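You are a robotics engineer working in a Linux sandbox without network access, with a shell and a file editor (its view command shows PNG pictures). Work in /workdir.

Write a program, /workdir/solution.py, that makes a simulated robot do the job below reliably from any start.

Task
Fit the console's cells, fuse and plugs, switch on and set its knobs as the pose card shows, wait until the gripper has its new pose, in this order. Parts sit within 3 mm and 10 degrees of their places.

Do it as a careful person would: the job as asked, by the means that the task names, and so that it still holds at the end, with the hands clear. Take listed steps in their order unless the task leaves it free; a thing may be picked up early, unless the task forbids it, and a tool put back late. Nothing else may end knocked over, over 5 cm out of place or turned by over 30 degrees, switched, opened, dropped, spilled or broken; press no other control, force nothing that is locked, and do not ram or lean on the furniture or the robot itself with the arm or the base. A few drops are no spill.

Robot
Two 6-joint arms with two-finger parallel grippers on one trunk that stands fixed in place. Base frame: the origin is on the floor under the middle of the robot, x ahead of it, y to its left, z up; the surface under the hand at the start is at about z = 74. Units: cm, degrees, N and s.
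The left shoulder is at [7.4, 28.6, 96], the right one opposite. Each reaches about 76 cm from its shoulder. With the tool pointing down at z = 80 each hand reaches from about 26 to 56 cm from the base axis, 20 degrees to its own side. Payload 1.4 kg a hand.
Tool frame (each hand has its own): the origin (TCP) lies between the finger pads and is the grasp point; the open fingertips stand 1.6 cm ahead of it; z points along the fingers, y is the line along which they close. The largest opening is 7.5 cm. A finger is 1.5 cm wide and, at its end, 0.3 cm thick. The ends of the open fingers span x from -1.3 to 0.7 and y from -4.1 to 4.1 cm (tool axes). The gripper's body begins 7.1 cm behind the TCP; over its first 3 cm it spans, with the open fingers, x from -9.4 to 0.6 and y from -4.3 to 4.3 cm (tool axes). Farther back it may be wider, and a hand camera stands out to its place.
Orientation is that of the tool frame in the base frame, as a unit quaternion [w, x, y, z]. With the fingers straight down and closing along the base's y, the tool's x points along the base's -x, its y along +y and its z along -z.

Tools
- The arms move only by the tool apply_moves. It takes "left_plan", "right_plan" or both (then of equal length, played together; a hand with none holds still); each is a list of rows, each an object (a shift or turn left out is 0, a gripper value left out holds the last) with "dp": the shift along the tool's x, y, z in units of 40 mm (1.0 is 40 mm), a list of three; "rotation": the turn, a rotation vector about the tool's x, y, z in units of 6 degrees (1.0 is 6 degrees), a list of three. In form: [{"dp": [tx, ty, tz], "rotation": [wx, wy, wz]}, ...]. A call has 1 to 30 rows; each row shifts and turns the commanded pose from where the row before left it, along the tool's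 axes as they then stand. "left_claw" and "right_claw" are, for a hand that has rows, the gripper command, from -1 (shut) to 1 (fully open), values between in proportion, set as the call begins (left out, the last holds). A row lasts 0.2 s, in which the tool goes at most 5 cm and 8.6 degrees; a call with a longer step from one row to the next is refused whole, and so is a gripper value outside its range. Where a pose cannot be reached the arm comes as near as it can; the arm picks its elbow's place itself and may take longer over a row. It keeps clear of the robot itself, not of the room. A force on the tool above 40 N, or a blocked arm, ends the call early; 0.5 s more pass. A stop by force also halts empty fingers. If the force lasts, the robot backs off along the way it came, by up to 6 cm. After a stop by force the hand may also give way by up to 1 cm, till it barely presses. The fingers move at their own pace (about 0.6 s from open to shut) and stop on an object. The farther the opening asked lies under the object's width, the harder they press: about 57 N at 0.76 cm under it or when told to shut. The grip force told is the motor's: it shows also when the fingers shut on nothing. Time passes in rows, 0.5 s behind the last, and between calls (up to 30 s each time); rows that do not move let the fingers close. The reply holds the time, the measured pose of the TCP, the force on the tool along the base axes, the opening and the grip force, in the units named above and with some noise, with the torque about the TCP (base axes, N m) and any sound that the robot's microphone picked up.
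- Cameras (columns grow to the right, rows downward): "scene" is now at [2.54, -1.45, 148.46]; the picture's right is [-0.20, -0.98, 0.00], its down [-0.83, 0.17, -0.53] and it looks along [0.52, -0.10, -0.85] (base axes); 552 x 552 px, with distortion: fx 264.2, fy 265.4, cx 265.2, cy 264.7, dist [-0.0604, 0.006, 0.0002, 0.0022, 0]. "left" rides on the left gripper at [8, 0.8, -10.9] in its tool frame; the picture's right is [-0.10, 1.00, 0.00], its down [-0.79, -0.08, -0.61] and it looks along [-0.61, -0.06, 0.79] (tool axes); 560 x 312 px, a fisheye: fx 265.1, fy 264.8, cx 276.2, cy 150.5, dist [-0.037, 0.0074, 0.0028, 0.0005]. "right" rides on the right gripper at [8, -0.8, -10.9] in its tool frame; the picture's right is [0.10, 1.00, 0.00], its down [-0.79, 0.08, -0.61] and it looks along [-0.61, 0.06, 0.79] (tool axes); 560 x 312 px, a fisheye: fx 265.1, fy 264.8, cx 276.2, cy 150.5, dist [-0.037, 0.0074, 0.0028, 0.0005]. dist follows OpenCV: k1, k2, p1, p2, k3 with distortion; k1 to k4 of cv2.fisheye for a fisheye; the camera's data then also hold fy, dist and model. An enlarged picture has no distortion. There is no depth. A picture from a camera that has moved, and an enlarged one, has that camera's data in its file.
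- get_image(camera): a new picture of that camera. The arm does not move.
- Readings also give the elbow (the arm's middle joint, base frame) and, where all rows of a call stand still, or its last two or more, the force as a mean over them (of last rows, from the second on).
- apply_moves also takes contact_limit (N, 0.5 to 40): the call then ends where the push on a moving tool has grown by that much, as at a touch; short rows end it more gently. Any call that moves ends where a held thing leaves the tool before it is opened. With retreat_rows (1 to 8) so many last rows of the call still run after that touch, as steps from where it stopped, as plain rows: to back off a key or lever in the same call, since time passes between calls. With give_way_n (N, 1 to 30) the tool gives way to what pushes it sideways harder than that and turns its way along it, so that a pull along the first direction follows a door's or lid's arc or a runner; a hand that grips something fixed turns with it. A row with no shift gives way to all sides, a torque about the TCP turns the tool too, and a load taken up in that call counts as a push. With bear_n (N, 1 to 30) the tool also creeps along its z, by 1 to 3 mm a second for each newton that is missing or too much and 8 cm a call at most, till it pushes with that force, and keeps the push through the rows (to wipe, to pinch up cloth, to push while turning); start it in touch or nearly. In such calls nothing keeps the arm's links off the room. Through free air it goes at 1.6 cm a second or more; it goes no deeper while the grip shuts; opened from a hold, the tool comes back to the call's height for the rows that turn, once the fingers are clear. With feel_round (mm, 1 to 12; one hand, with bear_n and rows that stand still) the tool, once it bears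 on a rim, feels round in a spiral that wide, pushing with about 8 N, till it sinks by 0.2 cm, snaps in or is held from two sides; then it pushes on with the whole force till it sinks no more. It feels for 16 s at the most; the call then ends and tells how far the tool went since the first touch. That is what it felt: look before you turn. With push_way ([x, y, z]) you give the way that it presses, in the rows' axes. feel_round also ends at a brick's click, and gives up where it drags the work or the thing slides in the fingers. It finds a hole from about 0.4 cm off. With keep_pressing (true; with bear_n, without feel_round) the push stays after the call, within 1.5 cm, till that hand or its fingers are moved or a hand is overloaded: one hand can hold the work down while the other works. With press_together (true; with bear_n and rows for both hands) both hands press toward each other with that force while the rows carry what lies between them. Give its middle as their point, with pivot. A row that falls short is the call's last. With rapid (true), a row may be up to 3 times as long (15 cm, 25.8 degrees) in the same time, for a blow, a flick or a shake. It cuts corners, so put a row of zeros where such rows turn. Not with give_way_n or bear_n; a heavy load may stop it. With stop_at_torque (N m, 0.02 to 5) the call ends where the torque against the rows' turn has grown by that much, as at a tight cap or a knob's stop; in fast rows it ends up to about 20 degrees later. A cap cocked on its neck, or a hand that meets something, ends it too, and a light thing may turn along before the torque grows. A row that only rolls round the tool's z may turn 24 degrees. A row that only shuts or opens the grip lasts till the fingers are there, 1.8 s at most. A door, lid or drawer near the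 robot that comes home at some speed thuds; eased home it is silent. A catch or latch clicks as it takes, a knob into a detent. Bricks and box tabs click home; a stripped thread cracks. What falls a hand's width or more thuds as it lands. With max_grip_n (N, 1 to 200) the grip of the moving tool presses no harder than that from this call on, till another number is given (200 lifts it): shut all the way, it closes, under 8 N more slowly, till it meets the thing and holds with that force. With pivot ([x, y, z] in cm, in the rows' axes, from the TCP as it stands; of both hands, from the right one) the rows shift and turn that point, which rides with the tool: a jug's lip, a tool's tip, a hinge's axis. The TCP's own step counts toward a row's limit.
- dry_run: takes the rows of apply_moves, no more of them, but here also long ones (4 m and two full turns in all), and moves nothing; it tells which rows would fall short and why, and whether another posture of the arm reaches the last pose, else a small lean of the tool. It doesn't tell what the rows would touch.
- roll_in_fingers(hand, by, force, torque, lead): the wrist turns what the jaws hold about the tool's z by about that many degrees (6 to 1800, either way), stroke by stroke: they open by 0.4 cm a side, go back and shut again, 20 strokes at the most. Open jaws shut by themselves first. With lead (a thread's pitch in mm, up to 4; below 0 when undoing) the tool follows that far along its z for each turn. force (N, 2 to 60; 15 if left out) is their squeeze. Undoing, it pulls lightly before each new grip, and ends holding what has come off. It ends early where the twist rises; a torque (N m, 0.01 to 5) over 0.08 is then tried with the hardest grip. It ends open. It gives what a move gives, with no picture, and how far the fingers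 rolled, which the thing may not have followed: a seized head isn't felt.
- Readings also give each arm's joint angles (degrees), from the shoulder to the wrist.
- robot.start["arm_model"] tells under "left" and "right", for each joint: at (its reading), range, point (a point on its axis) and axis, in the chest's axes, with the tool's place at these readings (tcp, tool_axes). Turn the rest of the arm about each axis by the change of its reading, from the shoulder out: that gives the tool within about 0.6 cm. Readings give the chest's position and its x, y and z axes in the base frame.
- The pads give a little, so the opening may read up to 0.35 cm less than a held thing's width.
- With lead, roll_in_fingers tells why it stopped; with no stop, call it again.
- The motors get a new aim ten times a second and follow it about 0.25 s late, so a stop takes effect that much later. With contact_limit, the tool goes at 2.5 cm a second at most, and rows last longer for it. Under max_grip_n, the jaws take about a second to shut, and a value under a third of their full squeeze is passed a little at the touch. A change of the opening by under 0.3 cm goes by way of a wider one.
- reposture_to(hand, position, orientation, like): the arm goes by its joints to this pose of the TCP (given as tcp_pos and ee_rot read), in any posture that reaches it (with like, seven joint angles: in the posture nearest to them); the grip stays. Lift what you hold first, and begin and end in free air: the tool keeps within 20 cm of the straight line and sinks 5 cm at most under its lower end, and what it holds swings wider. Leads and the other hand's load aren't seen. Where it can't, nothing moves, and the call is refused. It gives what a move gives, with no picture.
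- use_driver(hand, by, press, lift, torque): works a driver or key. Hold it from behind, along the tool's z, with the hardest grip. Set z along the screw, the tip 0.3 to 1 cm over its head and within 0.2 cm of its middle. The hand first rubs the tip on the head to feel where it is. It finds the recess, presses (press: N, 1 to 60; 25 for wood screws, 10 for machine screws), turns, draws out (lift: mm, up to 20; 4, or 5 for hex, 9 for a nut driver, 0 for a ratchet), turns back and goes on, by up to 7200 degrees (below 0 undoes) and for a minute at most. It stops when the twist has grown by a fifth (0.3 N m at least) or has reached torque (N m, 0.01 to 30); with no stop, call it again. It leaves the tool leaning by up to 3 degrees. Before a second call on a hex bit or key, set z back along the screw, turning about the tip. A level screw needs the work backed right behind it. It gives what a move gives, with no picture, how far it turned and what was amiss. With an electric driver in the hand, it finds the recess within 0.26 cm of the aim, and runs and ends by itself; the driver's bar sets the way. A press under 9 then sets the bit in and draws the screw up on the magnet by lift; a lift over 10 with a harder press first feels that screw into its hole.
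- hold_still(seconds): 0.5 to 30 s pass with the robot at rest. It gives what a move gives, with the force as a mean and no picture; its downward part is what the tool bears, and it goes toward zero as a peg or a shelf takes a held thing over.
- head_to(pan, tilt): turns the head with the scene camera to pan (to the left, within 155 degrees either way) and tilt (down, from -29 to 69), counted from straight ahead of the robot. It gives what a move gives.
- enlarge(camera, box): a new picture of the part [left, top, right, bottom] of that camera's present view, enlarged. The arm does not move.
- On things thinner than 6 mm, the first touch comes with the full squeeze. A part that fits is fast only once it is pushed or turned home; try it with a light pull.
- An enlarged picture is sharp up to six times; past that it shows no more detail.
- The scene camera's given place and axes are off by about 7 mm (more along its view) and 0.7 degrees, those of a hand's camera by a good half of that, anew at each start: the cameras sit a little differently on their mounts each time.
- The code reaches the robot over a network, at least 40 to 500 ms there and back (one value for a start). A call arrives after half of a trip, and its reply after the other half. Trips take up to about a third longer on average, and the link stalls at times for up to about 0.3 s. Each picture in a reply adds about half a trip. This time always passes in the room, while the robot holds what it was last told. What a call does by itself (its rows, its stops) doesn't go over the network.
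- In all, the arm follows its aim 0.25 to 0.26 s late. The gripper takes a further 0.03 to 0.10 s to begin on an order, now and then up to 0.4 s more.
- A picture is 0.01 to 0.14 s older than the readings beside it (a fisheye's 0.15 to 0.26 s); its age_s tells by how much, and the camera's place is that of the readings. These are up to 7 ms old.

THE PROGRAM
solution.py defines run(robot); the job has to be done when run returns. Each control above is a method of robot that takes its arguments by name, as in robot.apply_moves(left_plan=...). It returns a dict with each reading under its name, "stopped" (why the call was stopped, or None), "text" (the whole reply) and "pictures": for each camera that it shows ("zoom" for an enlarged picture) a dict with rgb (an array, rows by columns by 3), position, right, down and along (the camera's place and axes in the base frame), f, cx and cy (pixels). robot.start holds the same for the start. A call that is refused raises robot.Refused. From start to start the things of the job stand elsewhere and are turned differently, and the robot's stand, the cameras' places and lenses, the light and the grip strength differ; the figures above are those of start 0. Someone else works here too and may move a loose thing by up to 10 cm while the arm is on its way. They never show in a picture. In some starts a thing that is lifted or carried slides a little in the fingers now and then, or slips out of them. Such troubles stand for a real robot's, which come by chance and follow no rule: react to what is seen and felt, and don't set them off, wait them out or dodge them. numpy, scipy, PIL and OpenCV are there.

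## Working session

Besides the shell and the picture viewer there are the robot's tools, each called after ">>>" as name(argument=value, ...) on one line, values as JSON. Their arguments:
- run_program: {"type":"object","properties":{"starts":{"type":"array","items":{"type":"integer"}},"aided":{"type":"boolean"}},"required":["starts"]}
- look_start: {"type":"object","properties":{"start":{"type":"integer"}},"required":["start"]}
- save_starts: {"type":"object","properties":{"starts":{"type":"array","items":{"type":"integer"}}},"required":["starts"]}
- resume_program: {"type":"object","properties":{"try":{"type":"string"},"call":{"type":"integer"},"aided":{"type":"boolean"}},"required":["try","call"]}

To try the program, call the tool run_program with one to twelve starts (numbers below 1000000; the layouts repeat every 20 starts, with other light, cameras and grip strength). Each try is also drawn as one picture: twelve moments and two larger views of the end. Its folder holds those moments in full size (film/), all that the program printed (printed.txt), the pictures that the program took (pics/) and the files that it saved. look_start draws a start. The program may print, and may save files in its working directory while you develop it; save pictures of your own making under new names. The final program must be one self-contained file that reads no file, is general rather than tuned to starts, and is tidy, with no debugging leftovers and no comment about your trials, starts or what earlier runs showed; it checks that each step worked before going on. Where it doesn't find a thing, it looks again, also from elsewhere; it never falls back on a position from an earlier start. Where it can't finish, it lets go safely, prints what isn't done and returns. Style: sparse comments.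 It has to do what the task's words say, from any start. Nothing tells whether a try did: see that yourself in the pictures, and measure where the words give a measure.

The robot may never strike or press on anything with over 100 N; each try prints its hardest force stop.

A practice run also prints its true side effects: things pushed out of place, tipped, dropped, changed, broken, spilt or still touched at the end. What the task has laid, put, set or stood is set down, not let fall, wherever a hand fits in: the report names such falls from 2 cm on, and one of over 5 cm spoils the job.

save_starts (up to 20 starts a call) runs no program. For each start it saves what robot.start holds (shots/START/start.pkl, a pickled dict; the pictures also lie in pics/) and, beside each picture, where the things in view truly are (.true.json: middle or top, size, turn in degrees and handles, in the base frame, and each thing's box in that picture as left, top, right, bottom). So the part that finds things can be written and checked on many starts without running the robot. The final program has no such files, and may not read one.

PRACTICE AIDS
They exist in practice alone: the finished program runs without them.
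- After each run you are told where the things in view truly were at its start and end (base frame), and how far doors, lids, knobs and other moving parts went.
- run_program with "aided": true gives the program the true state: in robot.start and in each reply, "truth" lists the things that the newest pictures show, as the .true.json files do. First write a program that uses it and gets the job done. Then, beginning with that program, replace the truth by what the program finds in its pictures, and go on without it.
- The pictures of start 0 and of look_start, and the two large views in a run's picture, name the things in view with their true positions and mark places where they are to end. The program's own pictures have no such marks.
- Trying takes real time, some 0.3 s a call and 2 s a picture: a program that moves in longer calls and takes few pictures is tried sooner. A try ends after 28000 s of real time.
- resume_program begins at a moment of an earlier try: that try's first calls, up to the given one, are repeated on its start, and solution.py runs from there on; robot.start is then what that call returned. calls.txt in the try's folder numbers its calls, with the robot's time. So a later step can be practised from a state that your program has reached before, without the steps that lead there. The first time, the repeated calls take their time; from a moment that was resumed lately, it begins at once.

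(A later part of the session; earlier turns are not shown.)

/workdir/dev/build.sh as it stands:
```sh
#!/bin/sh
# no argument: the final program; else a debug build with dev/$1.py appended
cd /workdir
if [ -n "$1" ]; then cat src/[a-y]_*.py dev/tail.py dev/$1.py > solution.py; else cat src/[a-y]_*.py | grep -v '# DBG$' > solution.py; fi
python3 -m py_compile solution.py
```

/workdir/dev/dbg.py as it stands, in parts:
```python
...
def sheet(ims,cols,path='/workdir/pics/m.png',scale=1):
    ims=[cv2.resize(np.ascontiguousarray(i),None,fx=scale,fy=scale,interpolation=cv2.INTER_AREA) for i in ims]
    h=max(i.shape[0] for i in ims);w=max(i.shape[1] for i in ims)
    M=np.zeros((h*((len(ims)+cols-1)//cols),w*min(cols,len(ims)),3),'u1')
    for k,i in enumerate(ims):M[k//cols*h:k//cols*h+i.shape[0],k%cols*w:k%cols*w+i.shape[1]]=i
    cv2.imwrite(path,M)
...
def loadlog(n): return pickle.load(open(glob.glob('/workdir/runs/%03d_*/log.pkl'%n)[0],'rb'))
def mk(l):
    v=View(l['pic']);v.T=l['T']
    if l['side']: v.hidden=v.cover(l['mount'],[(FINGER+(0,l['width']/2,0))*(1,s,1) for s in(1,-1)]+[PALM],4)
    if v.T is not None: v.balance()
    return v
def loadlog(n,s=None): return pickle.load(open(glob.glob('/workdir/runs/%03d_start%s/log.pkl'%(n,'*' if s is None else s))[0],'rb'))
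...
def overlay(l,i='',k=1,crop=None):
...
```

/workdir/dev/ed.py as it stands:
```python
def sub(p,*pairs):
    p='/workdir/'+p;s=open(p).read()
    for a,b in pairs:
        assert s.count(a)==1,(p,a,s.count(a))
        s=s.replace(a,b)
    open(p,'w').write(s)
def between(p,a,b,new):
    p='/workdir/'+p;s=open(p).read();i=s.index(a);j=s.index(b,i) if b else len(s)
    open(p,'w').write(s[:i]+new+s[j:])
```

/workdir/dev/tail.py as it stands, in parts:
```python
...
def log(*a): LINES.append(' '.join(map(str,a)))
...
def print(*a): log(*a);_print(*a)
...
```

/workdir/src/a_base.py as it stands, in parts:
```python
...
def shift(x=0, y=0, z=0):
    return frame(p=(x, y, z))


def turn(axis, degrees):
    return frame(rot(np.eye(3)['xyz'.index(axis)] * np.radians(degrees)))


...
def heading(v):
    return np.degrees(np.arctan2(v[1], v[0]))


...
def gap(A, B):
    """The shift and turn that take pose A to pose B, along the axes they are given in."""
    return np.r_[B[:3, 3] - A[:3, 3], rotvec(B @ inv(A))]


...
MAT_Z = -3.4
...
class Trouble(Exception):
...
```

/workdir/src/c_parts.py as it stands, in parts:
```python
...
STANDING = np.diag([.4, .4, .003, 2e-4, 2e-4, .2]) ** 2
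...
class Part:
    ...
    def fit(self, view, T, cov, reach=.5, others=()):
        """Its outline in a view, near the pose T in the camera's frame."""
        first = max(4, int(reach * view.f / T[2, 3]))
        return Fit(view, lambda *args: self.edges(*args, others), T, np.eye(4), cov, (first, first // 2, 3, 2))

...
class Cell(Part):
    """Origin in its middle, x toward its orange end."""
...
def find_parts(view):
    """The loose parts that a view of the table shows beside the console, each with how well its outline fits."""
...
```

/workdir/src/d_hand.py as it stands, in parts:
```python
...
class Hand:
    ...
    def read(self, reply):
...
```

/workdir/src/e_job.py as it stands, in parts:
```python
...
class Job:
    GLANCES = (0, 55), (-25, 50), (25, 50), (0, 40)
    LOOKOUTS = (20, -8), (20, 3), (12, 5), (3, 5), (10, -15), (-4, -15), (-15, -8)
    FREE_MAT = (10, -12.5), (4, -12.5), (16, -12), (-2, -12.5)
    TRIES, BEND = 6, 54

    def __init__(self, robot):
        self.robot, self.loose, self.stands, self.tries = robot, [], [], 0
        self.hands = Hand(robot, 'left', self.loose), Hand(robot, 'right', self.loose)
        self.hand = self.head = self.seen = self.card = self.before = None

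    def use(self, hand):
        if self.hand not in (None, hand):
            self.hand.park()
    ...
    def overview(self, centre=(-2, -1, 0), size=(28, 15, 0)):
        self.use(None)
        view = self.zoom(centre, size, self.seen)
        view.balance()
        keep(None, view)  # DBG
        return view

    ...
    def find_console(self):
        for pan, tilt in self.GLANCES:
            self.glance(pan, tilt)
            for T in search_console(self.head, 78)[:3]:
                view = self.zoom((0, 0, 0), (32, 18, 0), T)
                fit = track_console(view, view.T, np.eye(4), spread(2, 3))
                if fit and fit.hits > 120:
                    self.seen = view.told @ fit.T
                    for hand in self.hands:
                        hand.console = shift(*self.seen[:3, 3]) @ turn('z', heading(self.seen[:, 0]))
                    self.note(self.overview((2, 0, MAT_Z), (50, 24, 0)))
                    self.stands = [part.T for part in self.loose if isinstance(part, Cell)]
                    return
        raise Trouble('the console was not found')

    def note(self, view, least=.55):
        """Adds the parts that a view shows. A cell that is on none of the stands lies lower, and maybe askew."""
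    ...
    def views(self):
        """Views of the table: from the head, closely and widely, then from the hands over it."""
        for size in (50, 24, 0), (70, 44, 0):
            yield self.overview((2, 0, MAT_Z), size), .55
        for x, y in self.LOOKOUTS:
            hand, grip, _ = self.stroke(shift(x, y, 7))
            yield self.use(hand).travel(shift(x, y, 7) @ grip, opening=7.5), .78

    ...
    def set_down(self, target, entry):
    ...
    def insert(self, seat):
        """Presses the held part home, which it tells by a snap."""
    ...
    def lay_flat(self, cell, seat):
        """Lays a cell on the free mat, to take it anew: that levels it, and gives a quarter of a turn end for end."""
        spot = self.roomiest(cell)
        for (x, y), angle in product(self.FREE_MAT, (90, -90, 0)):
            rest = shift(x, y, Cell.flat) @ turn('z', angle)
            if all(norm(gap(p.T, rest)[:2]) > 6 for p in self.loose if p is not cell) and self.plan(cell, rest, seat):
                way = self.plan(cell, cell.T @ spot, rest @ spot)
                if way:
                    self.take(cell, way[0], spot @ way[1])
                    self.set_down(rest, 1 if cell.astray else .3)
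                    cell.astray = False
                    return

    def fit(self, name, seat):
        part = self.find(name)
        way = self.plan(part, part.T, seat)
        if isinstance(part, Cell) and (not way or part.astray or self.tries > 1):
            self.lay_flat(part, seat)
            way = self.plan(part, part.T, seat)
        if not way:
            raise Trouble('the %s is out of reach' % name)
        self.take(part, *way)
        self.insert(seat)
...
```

```bash
cd /workdir && sed -n 156,245p runs/024_start13/log.txt | cut -c1-170; cat > /tmp/t1.py <<'E'
exec(open('/workdir/dev/dbg.py').read())
L=loadlog(24,13)
print([(i,l['tag'],l['n'],l['side']) for i,l in enumerate(L) if not l['side']])
E
python3 /tmp/t1.py
```

```text
cell [17.79 -5.79 -2.7 ] 1.7 0.84
cell [24.29  7.67 -2.7 ] -5.5 0.8
cell [18.77  3.28 -2.7 ] -175.7 0.76
cell [31.18 -1.55 -2.7 ] -6.1 0.72
== take cell right lean 12
    recheck cell 65 134 102 133 [-0.27 -0.18 -0.    0.   -0.   -1.03]
  guide [-0.14 -0.32 -2.47] [-0.23 -0.03 -0.73] 1
    nudge [ 0.48  2.48  0.82 -3.3   0.    1.23] err [-0.02  0.21 -0.09  0.49 -0.05  0.08] F [-0.21  0.21  0.6 ]
    recheck cell 99 133 100 131 [-0.01  0.   -0.   -0.   -0.   -0.45]
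  guide [-0.36  0.   -0.9 ] [0.11 0.42 0.21] 1
    nudge [ 0.17 -0.    1.66 -3.59  0.    0.  ] err [ 0.06  0.07 -0.48 -0.   -0.01 -0.02] F [-0.5   0.07 -0.8 ]
    recheck cell 93 132 99 132 [-0.03 -0.   -0.    0.   -0.   -0.92]
  guide [ 0.26 -0.03 -0.56] [-0.49 -1.88  0.08] 1
    nudge [-0.06  1.85 -1.32  1.42  0.    0.  ] err [-0.28  0.15 -0.23  0.   -0.05  0.03] F [ 0.36 -0.49  0.  ]
    recheck cell 96 132 93 132 [-0.08 -0.01 -0.    0.   -0.   -1.1 ]
  guide [0.15 0.02 0.06] [ 0.02 -0.07  0.14] 1
held off [ 0.05  0.04 -0.08 -0.12  0.06 -0.14] width 1.3
    recheck cell 105 132 105 132 [ 0.   -0.   -0.01  0.   -0.    0.  ]
    recheck cell 107 132 112 132 [ 0.   -0.   -0.02 -0.   -0.   -0.  ]
  guide [-0.23 -0.18 -1.58] [-0.18 -0.25  0.44] 1
    nudge [ 0.29  1.6  -0.44 -0.91  0.    0.  ] err [-0.08 -0.08  0.2  -0.02  0.02 -0.04] F [ 2.69 -0.13 -0.1 ]
    recheck cell 98 132 97 132 [ 0.   -0.   -0.02  0.   -0.   -0.  ]
  guide [-0.15 -0.05 -0.68] [-0.19  0.2   0.19] 1
    nudge [ 0.08 -0.    1.27 -2.3   0.    0.  ] err [-0.07  0.08 -0.09  0.16  0.   -0.03] F [-2.26 -0.29 -0.1 ]
    recheck cell 98 132 103 132 [ 0.   -0.   -0.02  0.   -0.   -0.  ]
  guide [ 0.01 -0.04 -0.2 ] [-0.16 -0.78  0.16] 1
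    nudge [ 0.06  0.    1.19 -1.82  0.    0.  ] err [ 0.03 -0.03  0.24 -0.13  0.03  0.16] F [-0.36  0.35 -0.2 ]
  down [-0.17  0.03 -1.2  -0.15 -1.27  0.16] [-0.36  0.35 -0.2 ]
    nudge [ 0.    1.88 -2.01  1.41  0.    0.  ] err [ 0.03 -0.21  0.24 -0.08  0.04 -0.  ] F [ 1.56 -0.98  0.2 ]
  down [-0.05  0.04 -0.77 -0.16 -0.1   0.1 ] [ 1.56 -0.98  0.2 ]
    nudge [-0.05 -0.    1.22 -2.03  0.    0.  ] err [-0.31  0.07 -0.47 -0.08 -0.08 -0.06] F [-1.13 -0.15  0.9 ]
  down [ 0.35  0.02 -0.51 -0.1  -1.38  0.19] [-1.13 -0.15  0.9 ]
    nudge [-0.05 -0.    1.23 -1.16  0.    0.  ] err [ 0.    0.02 -0.08 -0.01  0.01  0.06] F [-0.07  0.49  0.  ]
  down [ 0.01  0.01 -0.1  -0.08 -1.35  0.25] [-0.07  0.49  0.  ]
    nudge [ 0.    1.29 -1.73  1.8   0.    0.  ] err [ 0.07 -0.05 -0.14  0.57  0.    0.02] F [2.9  0.37 2.1 ]
  down [-0.15  0.01  0.02 -0.08  0.14  0.15] [2.9  0.37 2.1 ]
== take cell right lean 6
    recheck cell 95 136 101 136 [ 0.34 -0.01  0.   -0.    0.   -0.42]
  guide [ 0.28 -0.28 -3.01] [ 1.16 -0.11  0.42] 1
    nudge [ 1.02  1.9   1.89 -3.73  1.15  0.63] err [-0.12 -0.1  -0.02 -0.07 -0.08 -0.06] F [0.07 0.07 0.4 ]
    recheck cell 94 136 101 135 [ 0.32 -0.   -0.    0.   -0.   -0.23]
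  guide [ 0.09 -0.05 -1.27] [ 0.21 -0.19  0.09] 1
    nudge [ 0.09 -0.    2.13 -3.22  0.    0.  ] err [-0.02  0.   -0.   -0.21 -0.1  -0.01] F [-0.78  0.07  3.8 ]
    recheck cell 93 135 100 136 [ 0.32 -0.01 -0.    0.    0.   -0.46]
  guide [ 0.07  0.1  -0.5 ] [ 0.26 -1.45 -0.06] 1
    nudge [-0.15  1.69 -1.53  1.31  0.    0.  ] err [-0.15 -0.67 -0.13  0.55  0.07 -0.01] F [ 2.48 -0.77  3.2 ]
    recheck cell 86 135 95 135 [ 0.32 -0.01 -0.    0.   -0.   -0.37]
  guide [ 0.1   0.11 -0.44] [ 0.19 -0.28 -0.09] 1
    nudge [-0.17 -0.    1.24 -1.81  0.    0.  ] err [ 0.14 -0.26 -0.78  1.25 -0.01 -0.01] F [-0.56 -1.98  7.2 ]
    recheck cell 86 135 94 136 [ 0.32 -0.01 -0.    0.    0.   -0.54]
  guide [ 0.1   0.11 -0.47] [ 0.2  -0.6  -0.11] 1
    nudge [-0.17  0.    1.32 -1.93  0.    0.  ] err [ 0.17 -0.35 -0.71  1.18 -0.05  0.17] F [ 0.01 -1.13  6.3 ]
    recheck cell 86 134 94 136 [ 0.32 -0.01 -0.    0.   -0.   -0.45]
  guide [ 0.08  0.12 -0.47] [ 0.31 -1.08 -0.03] 1
    nudge [-0.19  1.35 -1.03  0.78  0.    0.  ] err [ 0.19 -0.81  0.12  0.32  0.02 -0.19] F [ 3.19 -0.76  4.5 ]
    recheck cell 88 134 92 135 [ 0.45 -0.01 -0.    0.    0.   -0.32]
  guide [ 0.09  0.13 -0.42] [ 0.35 -0.3  -0.2 ] 1
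    nudge [-0.2  -0.    1.19 -1.74  0.    0.  ] err [ 0.16 -0.17 -0.95  1.46 -0.08 -0.04] F [ 0.01 -2.26  6.7 ]
    recheck cell 87 134 95 135 [ 0.31 -0.01 -0.   -0.   -0.   -0.48]
  guide [ 0.1   0.12 -0.46] [ 0.37 -0.41 -0.18] 1
    nudge [-0.18  0.    1.3  -1.88  0.    0.  ] err [ 0.19 -0.28 -0.82  1.33 -0.01  0.03] F [-0.77 -2.48  6.7 ]
    recheck cell 91 134 94 136 [ 0.33 -0.01 -0.    0.   -0.   -0.51]
  guide [ 0.09  0.12 -0.46] [ 0.38 -0.73 -0.15] 1
    nudge [-0.19  0.    1.28 -1.88  0.    0.  ] err [ 0.22 -0.28 -0.77  1.24  0.09  0.21] F [-0.35 -1.77  6.4 ]
    recheck cell 87 134 100 136 [ 0.45 -0.01 -0.    0.    0.   -0.32]
  guide [ 0.08  0.11 -0.47] [ 0.3  -1.12 -0.05] 1
    nudge [-0.17  1.38 -1.08  0.83  0.    0.  ] err [ 0.17 -0.72 -0.06  0.52 -0.05 -0.05] F [ 1.28 -1.55  5.  ]
    recheck cell 89 134 100 136 [ 0.46  0.   -0.    0.   -0.   -0.05]
  guide [ 0.09  0.13 -0.43] [ 0.34 -0.31 -0.14] 1
    nudge [-0.19  0.    1.22 -1.78  0.    0.  ] err [ 0.22 -0.39 -0.58  1.01  0.06  0.06] F [-0.21 -1.49  7.3 ]
    recheck cell 88 134 98 136 [ 0.46 -0.    0.   -0.    0.   -0.29]
  guide [ 0.09  0.11 -0.47] [ 0.32 -0.75 -0.13] 1
    nudge [-0.17 -0.    1.32 -1.93  0.    0.  ] err [ 0.15 -0.29 -0.8   1.34 -0.01  0.01] F [ 0.36 -1.48  8.2 ]
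    recheck cell 86 134 93 136 [ 0.32 -0.01 -0.    0.   -0.   -0.38]
  guide [ 0.08  0.11 -0.47] [ 0.35 -1.1  -0.12] 1
Trying again: the right hand does not come to its place
red plug [ 5.2  10.83 -3.3 ] -0.1 1.0
fuse [-19.53  -3.97  -3.35] -0.1 1.0
blue plug [ 9.41 10.83 -3.3 ] -0.3 0.97
green plug [ 1.   10.84 -3.3 ] 0.3 0.97
cell [ 10.88 -11.92  -2.7 ] 89.8 0.9
yellow plug [13.62 10.82 -3.3 ] 1.4 0.86
cell [24.28  7.66 -2.7 ] -5.5 0.79
cell [18.76  3.27 -2.7 ] -175.7 0.76
cell [31.18 -1.56 -2.7 ] -6.0 0.7
== take cell right lean 0
    nofit
    recheck cell 85 137 122 137 [-0.15 -0.14 -0.   -0.   -0.    5.55]
  guide [-0.32 -0.13 -2.34] [0.05 0.02 5.82] 1
    nudge [ 1.03  1.91  0.88 -2.75  0.   -4.79] err [-0.24  0.46  0.09 -0.18  0.04  0.17] F [-0.43  0.99  0.  ]
[(0, '', 5, None), (1, '', 9, None), (69, 'down', 162, None), (100, 'take', 231, None), (236, 'after', 533, None)]
```

```bash
cd /workdir && cat > /tmp/t1.py <<'E'
exec(open('/workdir/dev/dbg.py').read())
L=loadlog(24,13)
print([ (n,T[:3,3],heading(T[:,0])) for n,T in L[75]['loose'] if n=='cell'])
v=mk(L[100])
t=time.time()
for p,s in find_parts(v): print(p.name,p.T[:3,3],heading(p.T[:,0]),s)
print(time.time()-t)
for x,y in [(10,-12.5),(10.4,-12.4),(11.6,-11),(10,-11)]:
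    c=Cell(shift(x,y,Cell.flat)@turn('z',90))
    f=max((c.fit(v,v.T@c.T@shift(a,b),STANDING) for a,b in product((0,-.7,.7),repeat=2)),key=lambda f:f.share)
    T=inv(v.T)@f.T;print(T[:3,3],heading(T[:,0]),f.share)
sheet([overlay(L[i],i) for i in (60,66,69,70,72,76,99,100)],4)
E
python3 /tmp/t1.py
```

```text
[('cell', array([17.53, -5.97, -2.7 ]), np.float64(0.6670165113445119)), ('cell', array([24.29,  7.67, -2.7 ]), np.float64(-5.471298296166873)), ('cell', array([18.77,  3.28, -2.7 ]), np.float64(-175.72540084334713)), ('cell', array([31.18, -1.55, -2.7 ]), np.float64(-6.06735265202639))]
cell [18.81  3.05 -2.3 ] -175.74415298485576 0.7575757575757576
cell [ 10.98 -12.06  -2.3 ] 89.82197486081512 0.8979591836734694
cell [24.3   7.42 -2.3 ] -5.54879880858342 0.7864077669902912
cell [31.16 -1.75 -2.3 ] -6.032067767820332 0.7027027027027027
red plug [ 5.2  10.83 -3.3 ] -0.06902953630858533 1.0
yellow plug [13.62 10.82 -3.3 ] 1.3854031762458405 0.8648648648648649
green plug [ 1.   10.84 -3.3 ] 0.32395864738808416 0.9714285714285714
blue plug [ 9.41 10.83 -3.3 ] -0.3186514621138438 0.972972972972973
fuse [-19.53  -3.97  -3.35] -0.06206707817154159 1.0
0.9755392074584961
[ 10.88 -11.92  -2.7 ] 89.72753756348385 0.8877551020408163
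[ 10.88 -11.92  -2.7 ] 89.73419945605406 0.8877551020408163
[ 10.88 -11.92  -2.7 ] 89.74168504278305 0.8877551020408163
[ 10.88 -11.92  -2.7 ] 89.73205826607465 0.8877551020408163
```

View /workdir/pics/m.png

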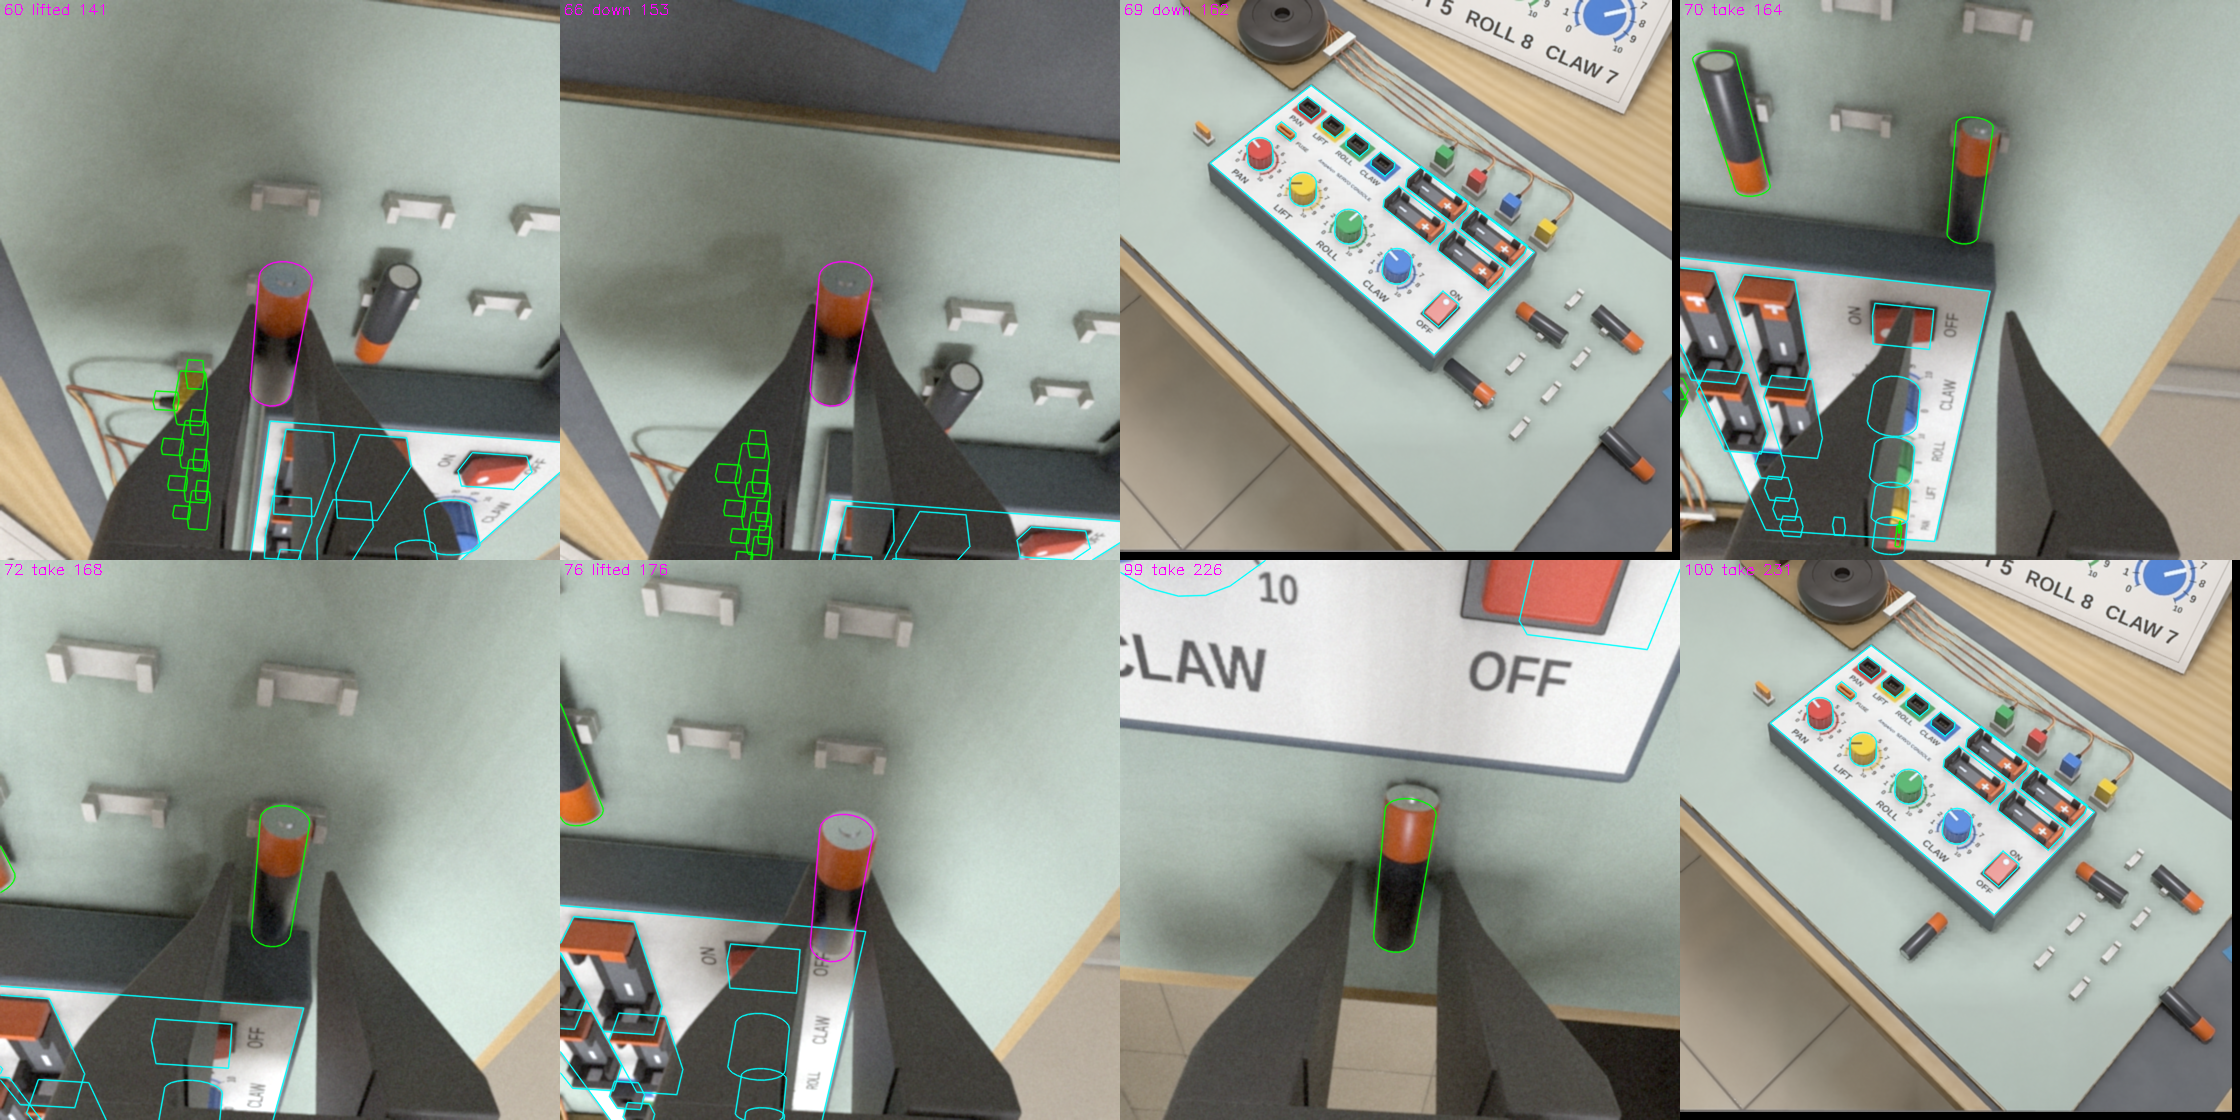

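```bash
cd /workdir && cat > /tmp/e.py <<'E'
import sys;sys.path.insert(0,'/workdir/dev')
from ed import *
sub('src/e_job.py',("""                    self.set_down(rest, 1 if cell.astray else .3)
                    cell.astray = False
                    return
""","""                    self.set_down(rest, 1 if cell.astray else .3)
                    return self.relocate(cell)

    def relocate(self, cell):
        \"\"\"A cell may roll as it is let go, so the head looks where it lies.\"\"\"
        view = self.overview(*self.TABLE)
        fits = (cell.fit(view, view.T @ cell.T @ shift(x, y), STANDING) for x, y in product((0, -.7, .7), repeat=2))
        fit = max(fits, key=lambda f: f.share)
        log('relocate', gap(cell.T, inv(view.T) @ fit.T) * (1, 1, 1, 57, 57, 57), fit.share)  # DBG
        if fit.share < .55:
            raise Trouble('the cell does not lie where it was put')
        cell.T, cell.astray = inv(view.T) @ fit.T, False
"""),
("""    TRIES, BEND = 6, 54
""","""    TABLE = (2, 0, MAT_Z), (50, 24, 0)
    TRIES, BEND = 6, 54
"""),
("self.note(self.overview((2, 0, MAT_Z), (50, 24, 0)))","self.note(self.overview(*self.TABLE))"),
("""        for size in (50, 24, 0), (70, 44, 0):
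            yield self.overview((2, 0, MAT_Z), size), .55
""","""        middle, size = self.TABLE
        for margin in (0, 20):
            yield self.overview(middle, np.add(size, (margin, margin, 0))), .55
"""))
E
python3 /tmp/e.py && dev/build.sh full
```

```text
(no output)
```

>>> run_program(starts=[43,44,45,46,47,48,49,50,51,52,53,54])

```text
start 43: the program ran to its end; ended at 593 s after 552 calls; force stops 0; side effects: none; picture: runs/025_start43/film.png
truly, at the start (base frame, cm): console cell middle [39.3, -26.6, 76.0], turned -135.0 degrees; console cell middle [36.1, -23.4, 76.0], turned 45.0 degrees; console cell middle [32.9, -20.2, 76.0], turned -135.0 degrees; console cell middle [29.8, -17.0, 76.0], turned -135.0 degrees; console fuse middle [60.1, 10.6, 75.9], turned -135.0 degrees; red servo plug middle [53.1, -17.3, 76.4], turned -135.0 degrees; yellow servo plug middle [47.2, -23.3, 76.4], turned -135.0 degrees; green servo plug middle [56.1, -14.4, 76.4], turned -135.0 degrees; blue servo plug middle [50.1, -20.3, 76.4], turned -135.0 degrees; trainer arm middle [77.9, 5.5, 77.9], turned 45.0 degrees; claw dial middle [41.9, -8.4, 79.4], turned to 54.0 degrees (shut 0.0, open 270.0); console switch middle [38.0, -12.1, 78.7], turned to -12.0 degrees (shut -12.0, open 12.0); roll dial middle [46.2, -4.2, 79.4], turned to 135.0 degrees (shut 0.0, open 270.0); lift dial middle [50.4, 0.1, 79.4], turned to 0.0 degrees (shut 0.0, open 270.0); blue wiping cloth middle [34.4, -46.8, 75.4], its own corners [[35.5, -63.6, 74.1], [49.1, -50.3, 74.1], [32.1, -31.7, 74.1], [20.5, -42.4, 74.1]], 45% lying open; servo console middle [49.1, -6.0, 77.3], turned -135.0 degrees
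truly, at the end (base frame, cm): console cell middle [45.2, -17.6, 79.2], turned -135.0 degrees; console cell middle [42.8, -15.3, 79.2], turned -135.0 degrees; console cell middle [47.6, -10.5, 79.2], turned -135.0 degrees; console cell middle [50.0, -12.8, 79.2], turned -135.0 degrees; console fuse middle [58.0, 1.9, 79.3], turned -135.0 degrees; red servo plug middle [61.0, -0.7, 79.8], turned -135.0 degrees; yellow servo plug middle [58.6, -3.1, 79.8], turned -135.0 degrees; green servo plug middle [56.2, -5.5, 79.8], turned -135.0 degrees; blue servo plug middle [53.8, -7.9, 79.8], turned -135.0 degrees; trainer arm middle [77.9, 5.5, 77.9], turned 45.0 degrees; blue wiping cloth middle [34.4, -46.8, 75.4], its own corners [[35.5, -63.6, 74.1], [49.1, -50.3, 74.1], [32.1, -31.7, 74.1], [20.5, -42.4, 74.1]], 45% lying open; console switch middle [38.0, -12.1, 78.7], turned to 12.0 degrees (shut -12.0, open 12.0); claw dial middle [41.9, -8.4, 79.4], turned to 188.9 degrees (shut 0.0, open 270.0); pan dial middle [54.6, 4.3, 79.4], turned to 160.6 degrees (shut 0.0, open 270.0); lift dial middle [50.4, 0.1, 79.4], turned to 134.5 degrees (shut 0.0, open 270.0); roll dial middle [46.2, -4.2, 79.4], turned to 214.6 degrees (shut 0.0, open 270.0)
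truly, parts that move: claw dial turns from 0 (shut) to 270 (open) degrees: 54 at the start, 54 to 188.9 on the way, 188.9 at the end; console switch turns from -12 (shut) to 12 (open) degrees: -12 at the start, -12 to 12 on the way, 12 at the end; roll dial turns from 0 (shut) to 270 (open) degrees: 135 at the start, 135 to 214.6 on the way, 214.6 at the end; lift dial turns from 0 (shut) to 270 (open) degrees: 0 at the start, 0 to 134.5 on the way, 134.5 at the end; pan dial turns from 0 (shut) to 270 (open) degrees: 54 at the start, 54 to 160.6 on the way, 160.6 at the end; trainer turntable turns from -68 (shut) to 68 (open) degrees: 40.5 at the start, 40.5 to 40.5 on the way, 40.5 at the end
Done.

start 44: the program ran to its end; ended at 728 s after 576 calls; force stops 0; side effects: none; picture: runs/025_start44/film.png
truly, at the start (base frame, cm): console cell middle [39.3, -26.6, 76.0], turned -135.0 degrees; console cell middle [36.1, -23.4, 76.0], turned 45.0 degrees; console cell middle [32.9, -20.2, 76.0], turned -135.0 degrees; console cell middle [29.8, -17.0, 76.0], turned -135.0 degrees; console fuse middle [60.1, 10.6, 75.9], turned -135.0 degrees; red servo plug middle [53.1, -17.3, 76.4], turned -135.0 degrees; yellow servo plug middle [47.2, -23.3, 76.4], turned -135.0 degrees; green servo plug middle [56.1, -14.4, 76.4], turned -135.0 degrees; blue servo plug middle [50.1, -20.3, 76.4], turned -135.0 degrees; trainer arm middle [77.9, 5.5, 77.9], turned 45.0 degrees; claw dial middle [41.9, -8.4, 79.4], turned to 54.0 degrees (shut 0.0, open 270.0); console switch middle [38.0, -12.1, 78.7], turned to -12.0 degrees (shut -12.0, open 12.0); roll dial middle [46.2, -4.2, 79.4], turned to 135.0 degrees (shut 0.0, open 270.0); lift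 dial middle [50.4, 0.1, 79.4], turned to 0.0 degrees (shut 0.0, open 270.0); blue wiping cloth middle [34.4, -46.8, 75.4], its own corners [[35.5, -63.6, 74.1], [49.1, -50.3, 74.1], [32.1, -31.7, 74.1], [20.5, -42.4, 74.1]], 45% lying open; servo console middle [49.1, -6.0, 77.3], turned -135.0 degrees
truly, at the end (base frame, cm): console cell middle [45.2, -17.6, 79.2], turned -135.0 degrees; console cell middle [42.8, -15.3, 79.2], turned -135.0 degrees; console cell middle [47.6, -10.5, 79.2], turned -135.0 degrees; console cell middle [50.0, -12.8, 79.2], turned -135.0 degrees; console fuse middle [57.9, 1.8, 79.3], turned -135.0 degrees; red servo plug middle [61.0, -0.7, 79.8], turned -135.0 degrees; yellow servo plug middle [58.6, -3.1, 79.8], turned -136.0 degrees; green servo plug middle [56.2, -5.5, 79.8], turned -135.0 degrees; blue servo plug middle [53.8, -7.9, 79.8], turned -135.0 degrees; trainer arm middle [77.9, 5.5, 77.9], turned 45.0 degrees; blue wiping cloth middle [34.4, -46.8, 75.4], its own corners [[35.5, -63.6, 74.1], [49.1, -50.3, 74.1], [32.1, -31.7, 74.1], [20.5, -42.4, 74.1]], 45% lying open; console switch middle [38.0, -12.1, 78.7], turned to 12.0 degrees (shut -12.0, open 12.0); claw dial middle [41.9, -8.4, 79.4], turned to 189.1 degrees (shut 0.0, open 270.0); pan dial middle [54.6, 4.3, 79.4], turned to 160.8 degrees (shut 0.0, open 270.0); lift dial middle [50.4, 0.1, 79.4], turned to 134.6 degrees (shut 0.0, open 270.0); roll dial middle [46.2, -4.2, 79.4], turned to 215.3 degrees (shut 0.0, open 270.0)
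truly, parts that move: claw dial turns from 0 (shut) to 270 (open) degrees: 54 at the start, 53.8 to 189.1 on the way, 189.1 at the end; console switch turns from -12 (shut) to 12 (open) degrees: -12 at the start, -12 to 12 on the way, 12 at the end; roll dial turns from 0 (shut) to 270 (open) degrees: 135 at the start, 135 to 215.4 on the way, 215.3 at the end; lift dial turns from 0 (shut) to 270 (open) degrees: 0 at the start, 0 to 134.6 on the way, 134.6 at the end; pan dial turns from 0 (shut) to 270 (open) degrees: 54 at the start, 54 to 160.8 on the way, 160.8 at the end
Done.

start 45: the program ran to its end; ended at 422 s after 283 calls; force stops 0; side effects: none; picture: runs/025_start45/film.png
truly, at the start (base frame, cm): console cell middle [39.3, -26.6, 76.0], turned -135.0 degrees; console cell middle [36.1, -23.4, 76.0], turned 45.0 degrees; console cell middle [32.9, -20.2, 76.0], turned -135.0 degrees; console cell middle [29.8, -17.0, 76.0], turned -135.0 degrees; console fuse middle [60.1, 10.6, 75.9], turned -135.0 degrees; red servo plug middle [53.1, -17.3, 76.4], turned -135.0 degrees; yellow servo plug middle [47.2, -23.3, 76.4], turned -135.0 degrees; green servo plug middle [56.1, -14.4, 76.4], turned -135.0 degrees; blue servo plug middle [50.1, -20.3, 76.4], turned -135.0 degrees; trainer arm middle [77.9, 5.5, 77.9], turned 45.0 degrees; console switch middle [38.0, -12.1, 78.7], turned to -12.0 degrees (shut -12.0, open 12.0); claw dial middle [41.9, -8.4, 79.4], turned to 54.0 degrees (shut 0.0, open 270.0); roll dial middle [46.2, -4.2, 79.4], turned to 135.0 degrees (shut 0.0, open 270.0); lift dial middle [50.4, 0.1, 79.4], turned to 0.0 degrees (shut 0.0, open 270.0); blue wiping cloth middle [34.4, -46.8, 75.4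], its own corners [[35.5, -63.6, 74.1], [49.1, -50.3, 74.1], [32.1, -31.7, 74.1], [20.5, -42.4, 74.1]], 45% lying open; servo console middle [49.1, -6.0, 77.3], turned -135.0 degrees
truly, at the end (base frame, cm): console cell middle [45.2, -17.6, 79.2], turned -135.0 degrees; console cell middle [42.8, -15.3, 79.2], turned -135.0 degrees; console cell middle [47.7, -10.5, 79.2], turned -135.0 degrees; console cell middle [50.0, -12.8, 79.2], turned -135.0 degrees; console fuse middle [61.1, 9.5, 75.1], turned -132.0 degrees; red servo plug middle [53.1, -17.3, 76.4], turned -135.0 degrees; yellow servo plug middle [47.2, -23.3, 76.4], turned -135.0 degrees; green servo plug middle [56.1, -14.4, 76.4], turned -135.0 degrees; blue servo plug middle [50.1, -20.3, 76.4], turned -135.0 degrees; trainer arm middle [77.9, 5.5, 77.9], turned 45.0 degrees; blue wiping cloth middle [34.4, -46.8, 75.4], its own corners [[35.5, -63.6, 74.1], [49.1, -50.3, 74.1], [32.1, -31.7, 74.1], [20.5, -42.4, 74.1]], 45% lying open; console switch middle [38.0, -12.1, 78.7], turned to -12.0 degrees (shut -12.0, open 12.0); claw dial middle [41.9, -8.4, 79.4], turned to 54.0 degrees (shut 0.0, open 270.0); pan dial middle [54.7, 4.3, 79.4], turned to 54.0 degrees (shut 0.0, open 270.0); lift dial middle [50.4, 0.1, 79.4], turned to 0.0 degrees (shut 0.0, open 270.0); roll dial middle [46.2, -4.2, 79.4], turned to 135.0 degrees (shut 0.0, open 270.0)
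truly, parts that move: console switch turns from -12 (shut) to 12 (open) degrees: -12 at the start, -12 to -12 on the way, -12 at the end; claw dial turns from 0 (shut) to 270 (open) degrees: 54 at the start, 54 to 54 on the way, 54 at the end; roll dial turns from 0 (shut) to 270 (open) degrees: 135 at the start, 135 to 135 on the way, 135 at the end; lift dial turns from 0 (shut) to 270 (open) degrees: 0 at the start, 0 to 0 on the way, 0 at the end; pan dial turns from 0 (shut) to 270 (open) degrees: 54 at the start, 54 to 54 on the way, 54 at the end; trainer turntable turns from -68 (shut) to 68 (open) degrees: 40.5 at the start, 40.5 to 40.5 on the way, 40.5 at the end
Trying again: the fuse has slipped out of the fingers
Trying again: the fuse is not where it was
Trying again: the fuse is not where it was
Trying again: the fuse is not where it was
Trying again: the fuse is not where it was
Stopped: the fuse is not where it was. Not done: fuse, red plug, yellow plug, green plug, blue plug, switch, knobs, waiting for the new pose.

start 46: the program ran to its end; ended at 718 s after 586 calls; force stops 0; side effects: none; picture: runs/025_start46/film.png
truly, at the start (base frame, cm): console cell middle [39.3, -26.6, 76.0], turned -135.0 degrees; console cell middle [36.1, -23.4, 76.0], turned 45.0 degrees; console cell middle [32.9, -20.2, 76.0], turned -135.0 degrees; console cell middle [29.8, -17.0, 76.0], turned -135.0 degrees; console fuse middle [60.1, 10.6, 75.9], turned -135.0 degrees; red servo plug middle [53.1, -17.3, 76.4], turned -135.0 degrees; yellow servo plug middle [47.2, -23.3, 76.4], turned -135.0 degrees; green servo plug middle [56.1, -14.4, 76.4], turned -135.0 degrees; blue servo plug middle [50.1, -20.3, 76.4], turned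 -135.0 degrees; trainer arm middle [77.9, 5.5, 77.9], turned 45.0 degrees; console switch middle [38.0, -12.1, 78.7], turned to -12.0 degrees (shut -12.0, open 12.0); claw dial middle [41.9, -8.4, 79.4], turned to 54.0 degrees (shut 0.0, open 270.0); roll dial middle [46.2, -4.2, 79.4], turned to 135.0 degrees (shut 0.0, open 270.0); lift dial middle [50.4, 0.1, 79.4], turned to 0.0 degrees (shut 0.0, open 270.0); servo console middle [49.1, -6.0, 77.3], turned -135.0 degrees; blue wiping cloth middle [34.4, -46.8, 75.4], its own corners [[35.5, -63.6, 74.1], [49.1, -50.3, 74.1], [32.1, -31.7, 74.1], [20.5, -42.4, 74.1]], 45% lying open
truly, at the end (base frame, cm): console cell middle [45.2, -17.6, 79.2], turned -135.0 degrees; console cell middle [42.9, -15.3, 79.2], turned -135.0 degrees; console cell middle [47.7, -10.5, 79.2], turned -135.0 degrees; console cell middle [50.0, -12.8, 79.2], turned -135.0 degrees; console fuse middle [58.0, 1.9, 79.3], turned -135.0 degrees; red servo plug middle [61.0, -0.6, 79.8], turned -135.0 degrees; yellow servo plug middle [58.6, -3.1, 79.8], turned -136.0 degrees; green servo plug middle [56.2, -5.5, 79.8], turned -135.0 degrees; blue servo plug middle [53.8, -7.8, 79.8], turned -135.0 degrees; trainer arm middle [77.9, 5.5, 77.9], turned 45.0 degrees; blue wiping cloth middle [34.4, -46.8, 75.4], its own corners [[35.5, -63.6, 74.1], [49.1, -50.3, 74.1], [32.1, -31.7, 74.1], [20.5, -42.4, 74.1]], 45% lying open; console switch middle [38.0, -12.1, 78.7], turned to 12.0 degrees (shut -12.0, open 12.0); claw dial middle [41.9, -8.4, 79.4], turned to 188.7 degrees (shut 0.0, open 270.0); pan dial middle [54.7, 4.3, 79.4], turned to 159.8 degrees (shut 0.0, open 270.0); lift dial middle [50.4, 0.1, 79.4], turned to 134.1 degrees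 (shut 0.0, open 270.0); roll dial middle [46.2, -4.2, 79.4], turned to 214.4 degrees (shut 0.0, open 270.0)
truly, parts that move: console switch turns from -12 (shut) to 12 (open) degrees: -12 at the start, -12 to 12 on the way, 12 at the end; claw dial turns from 0 (shut) to 270 (open) degrees: 54 at the start, 54 to 188.7 on the way, 188.7 at the end; roll dial turns from 0 (shut) to 270 (open) degrees: 135 at the start, 135 to 214.5 on the way, 214.4 at the end; lift dial turns from 0 (shut) to 270 (open) degrees: 0 at the start, 0 to 134.2 on the way, 134.1 at the end; pan dial turns from 0 (shut) to 270 (open) degrees: 54 at the start, 54 to 159.9 on the way, 159.8 at the end
Done.

start 47: the program ran to its end; ended at 570 s after 546 calls; force stops 0; side effects: none; picture: runs/025_start47/film.png
truly, at the start (base frame, cm): console cell middle [39.3, -26.6, 76.0], turned -135.0 degrees; console cell middle [36.1, -23.4, 76.0], turned 45.0 degrees; console cell middle [32.9, -20.2, 76.0], turned -135.0 degrees; console cell middle [29.8, -17.0, 76.0], turned -135.0 degrees; console fuse middle [60.1, 10.6, 75.9], turned -135.0 degrees; red servo plug middle [53.1, -17.3, 76.4], turned -135.0 degrees; yellow servo plug middle [47.2, -23.3, 76.4], turned -135.0 degrees; green servo plug middle [56.1, -14.4, 76.4], turned -135.0 degrees; blue servo plug middle [50.1, -20.3, 76.4], turned -135.0 degrees; trainer arm middle [77.9, 5.5, 77.9], turned 45.0 degrees; claw dial middle [41.9, -8.4, 79.4], turned to 54.0 degrees (shut 0.0, open 270.0); console switch middle [38.0, -12.1, 78.7], turned to -12.0 degrees (shut -12.0, open 12.0); roll dial middle [46.2, -4.2, 79.4], turned to 135.0 degrees (shut 0.0, open 270.0); lift dial middle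 [50.4, 0.1, 79.4], turned to 0.0 degrees (shut 0.0, open 270.0); servo console middle [49.1, -6.0, 77.3], turned -135.0 degrees; pan dial middle [54.7, 4.3, 79.4], turned to 54.0 degrees (shut 0.0, open 270.0)
truly, at the end (base frame, cm): console cell middle [45.2, -17.6, 79.2], turned -135.0 degrees; console cell middle [42.8, -15.3, 79.2], turned -135.0 degrees; console cell middle [47.6, -10.4, 79.2], turned -135.0 degrees; console cell middle [50.0, -12.8, 79.2], turned -135.0 degrees; console fuse middle [58.0, 1.9, 79.3], turned -135.0 degrees; red servo plug middle [61.0, -0.6, 79.8], turned -135.0 degrees; yellow servo plug middle [58.6, -3.0, 79.8], turned -135.0 degrees; green servo plug middle [56.2, -5.4, 79.8], turned -135.0 degrees; blue servo plug middle [53.8, -7.9, 79.8], turned -135.0 degrees; trainer arm middle [77.9, 5.5, 77.9], turned 45.0 degrees; blue wiping cloth middle [34.4, -46.8, 75.4], its own corners [[35.5, -63.6, 74.1], [49.1, -50.3, 74.1], [32.1, -31.7, 74.1], [20.5, -42.4, 74.1]], 45% lying open; console switch middle [38.0, -12.1, 78.7], turned to 12.0 degrees (shut -12.0, open 12.0); claw dial middle [41.9, -8.4, 79.4], turned to 188.0 degrees (shut 0.0, open 270.0); pan dial middle [54.6, 4.3, 79.4], turned to 160.0 degrees (shut 0.0, open 270.0); lift dial middle [50.4, 0.1, 79.4], turned to 132.6 degrees (shut 0.0, open 270.0); roll dial middle [46.2, -4.2, 79.4], turned to 213.7 degrees (shut 0.0, open 270.0)
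truly, parts that move: claw dial turns from 0 (shut) to 270 (open) degrees: 54 at the start, 53.4 to 188 on the way, 188 at the end; console switch turns from -12 (shut) to 12 (open) degrees: -12 at the start, -12 to 12 on the way, 12 at the end; roll dial turns from 0 (shut) to 270 (open) degrees: 135 at the start, 135 to 213.8 on the way, 213.7 at the end; lift dial turns from 0 (shut) to 270 (open) degrees: 0 at the start, 0 to 132.7 on the way, 132.6 at the end; pan dial turns from 0 (shut) to 270 (open) degrees: 54 at the start, 54 to 160.1 on the way, 160 at the end
Done.

start 48: the program ran to its end; ended at 753 s after 620 calls; force stops 0; side effects: none; picture: runs/025_start48/film.png
truly, at the start (base frame, cm): console cell middle [39.3, -26.6, 76.0], turned -135.0 degrees; console cell middle [36.1, -23.4, 76.0], turned 45.0 degrees; console cell middle [32.9, -20.2, 76.0], turned -135.0 degrees; console cell middle [29.8, -17.0, 76.0], turned -135.0 degrees; console fuse middle [60.1, 10.6, 75.9], turned -135.0 degrees; red servo plug middle [53.1, -17.3, 76.4], turned -135.0 degrees; yellow servo plug middle [47.2, -23.3, 76.4], turned -135.0 degrees; green servo plug middle [56.1, -14.4, 76.4], turned -135.0 degrees; blue servo plug middle [50.1, -20.3, 76.4], turned -135.0 degrees; trainer arm middle [77.9, 5.5, 77.9], turned 45.0 degrees; claw dial middle [41.9, -8.4, 79.4], turned to 54.0 degrees (shut 0.0, open 270.0); console switch middle [38.0, -12.1, 78.7], turned to -12.0 degrees (shut -12.0, open 12.0); roll dial middle [46.2, -4.2, 79.4], turned to 135.0 degrees (shut 0.0, open 270.0); lift dial middle [50.4, 0.1, 79.4], turned to 0.0 degrees (shut 0.0, open 270.0); blue wiping cloth middle [34.4, -46.8, 75.4], its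 own corners [[35.5, -63.6, 74.1], [49.1, -50.3, 74.1], [32.1, -31.7, 74.1], [20.5, -42.4, 74.1]], 45% lying open; servo console middle [49.1, -6.0, 77.3], turned -135.0 degrees
truly, at the end (base frame, cm): console cell middle [45.2, -17.6, 79.2], turned -135.0 degrees; console cell middle [42.9, -15.3, 79.2], turned -135.0 degrees; console cell middle [47.7, -10.5, 79.2], turned -135.0 degrees; console cell middle [50.0, -12.8, 79.2], turned -135.0 degrees; console fuse middle [58.0, 1.9, 79.3], turned -135.0 degrees; red servo plug middle [61.0, -0.6, 79.8], turned -135.0 degrees; yellow servo plug middle [58.6, -3.1, 79.8], turned -136.0 degrees; green servo plug middle [56.2, -5.5, 79.8], turned -135.0 degrees; blue servo plug middle [53.8, -7.8, 79.8], turned -135.0 degrees; trainer arm middle [77.9, 5.5, 77.9], turned 45.0 degrees; blue wiping cloth middle [34.4, -46.8, 75.4], its own corners [[35.5, -63.6, 74.1], [49.1, -50.3, 74.1], [32.1, -31.7, 74.1], [20.5, -42.4, 74.1]], 45% lying open; console switch middle [38.0, -12.1, 78.7], turned to 12.0 degrees (shut -12.0, open 12.0); claw dial middle [41.9, -8.4, 79.4], turned to 190.2 degrees (shut 0.0, open 270.0); pan dial middle [54.7, 4.3, 79.4], turned to 161.1 degrees (shut 0.0, open 270.0); lift dial middle [50.4, 0.1, 79.4], turned to 135.9 degrees (shut 0.0, open 270.0); roll dial middle [46.2, -4.2, 79.4], turned to 214.7 degrees (shut 0.0, open 270.0)
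truly, parts that move: claw dial turns from 0 (shut) to 270 (open) degrees: 54 at the start, 54 to 190.2 on the way, 190.2 at the end; console switch turns from -12 (shut) to 12 (open) degrees: -12 at the start, -12 to 12 on the way, 12 at the end; roll dial turns from 0 (shut) to 270 (open) degrees: 135 at the start, 135 to 214.8 on the way, 214.7 at the end; lift dial turns from 0 (shut) to 270 (open) degrees: 0 at the start, 0 to 135.9 on the way, 135.9 at the end; pan dial turns from 0 (shut) to 270 (open) degrees: 54 at the start, 53.6 to 161.1 on the way, 161.1 at the end
Trying again: the cell is not where it was
Done.

start 49: the program ran to its end; ended at 665 s after 602 calls; force stops 0; side effects: none; picture: runs/025_start49/film.png
truly, at the start (base frame, cm): console cell middle [39.3, -26.6, 76.0], turned -135.0 degrees; console cell middle [36.1, -23.4, 76.0], turned 45.0 degrees; console cell middle [32.9, -20.2, 76.0], turned -135.0 degrees; console cell middle [29.8, -17.0, 76.0], turned -135.0 degrees; console fuse middle [60.1, 10.6, 75.9], turned -135.0 degrees; red servo plug middle [53.1, -17.3, 76.4], turned -135.0 degrees; yellow servo plug middle [47.2, -23.3, 76.4], turned -135.0 degrees; green servo plug middle [56.1, -14.4, 76.4], turned -135.0 degrees; blue servo plug middle [50.1, -20.3, 76.4], turned -135.0 degrees; trainer arm middle [77.9, 5.5, 77.9], turned 45.0 degrees; claw dial middle [41.9, -8.4, 79.4], turned to 54.0 degrees (shut 0.0, open 270.0); console switch middle [38.0, -12.1, 78.7], turned to -12.0 degrees (shut -12.0, open 12.0); roll dial middle [46.2, -4.2, 79.4], turned to 135.0 degrees (shut 0.0, open 270.0); lift dial middle [50.4, 0.1, 79.4], turned to 0.0 degrees (shut 0.0, open 270.0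); blue wiping cloth middle [34.4, -46.8, 75.4], its own corners [[35.5, -63.6, 74.1], [49.1, -50.3, 74.1], [32.1, -31.7, 74.1], [20.5, -42.4, 74.1]], 45% lying open; servo console middle [49.1, -6.0, 77.3], turned -135.0 degrees
truly, at the end (base frame, cm): console cell middle [45.2, -17.6, 79.2], turned -135.0 degrees; console cell middle [42.9, -15.3, 79.2], turned -135.0 degrees; console cell middle [47.7, -10.5, 79.2], turned -135.0 degrees; console cell middle [50.0, -12.8, 79.2], turned -135.0 degrees; console fuse middle [58.0, 1.9, 79.3], turned -134.0 degrees; red servo plug middle [61.0, -0.6, 79.8], turned -135.0 degrees; yellow servo plug middle [58.6, -3.1, 79.8], turned -135.0 degrees; green servo plug middle [56.2, -5.5, 79.8], turned -135.0 degrees; blue servo plug middle [53.8, -7.8, 79.8], turned -134.0 degrees; trainer arm middle [77.9, 5.5, 77.9], turned 45.0 degrees; blue wiping cloth middle [34.4, -46.8, 75.4], its own corners [[35.5, -63.6, 74.1], [49.1, -50.3, 74.1], [32.1, -31.7, 74.1], [20.5, -42.4, 74.1]], 45% lying open; console switch middle [38.0, -12.1, 78.7], turned to 12.0 degrees (shut -12.0, open 12.0); claw dial middle [41.9, -8.4, 79.4], turned to 188.4 degrees (shut 0.0, open 270.0); pan dial middle [54.7, 4.3, 79.4], turned to 161.4 degrees (shut 0.0, open 270.0); lift dial middle [50.4, 0.1, 79.4], turned to 135.0 degrees (shut 0.0, open 270.0); roll dial middle [46.2, -4.2, 79.4], turned to 215.0 degrees (shut 0.0, open 270.0)
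truly, parts that move: claw dial turns from 0 (shut) to 270 (open) degrees: 54 at the start, 54 to 188.4 on the way, 188.4 at the end; console switch turns from -12 (shut) to 12 (open) degrees: -12 at the start, -12 to 12 on the way, 12 at the end; roll dial turns from 0 (shut) to 270 (open) degrees: 135 at the start, 135 to 215 on the way, 215 at the end; lift dial turns from 0 (shut) to 270 (open) degrees: 0 at the start, 0 to 135 on the way, 135 at the end; pan dial turns from 0 (shut) to 270 (open) degrees: 54 at the start, 54 to 161.5 on the way, 161.4 at the end
Done.

start 50: the program ran to its end; ended at 825 s after 578 calls; force stops 0; side effects: none; picture: runs/025_start50/film.png
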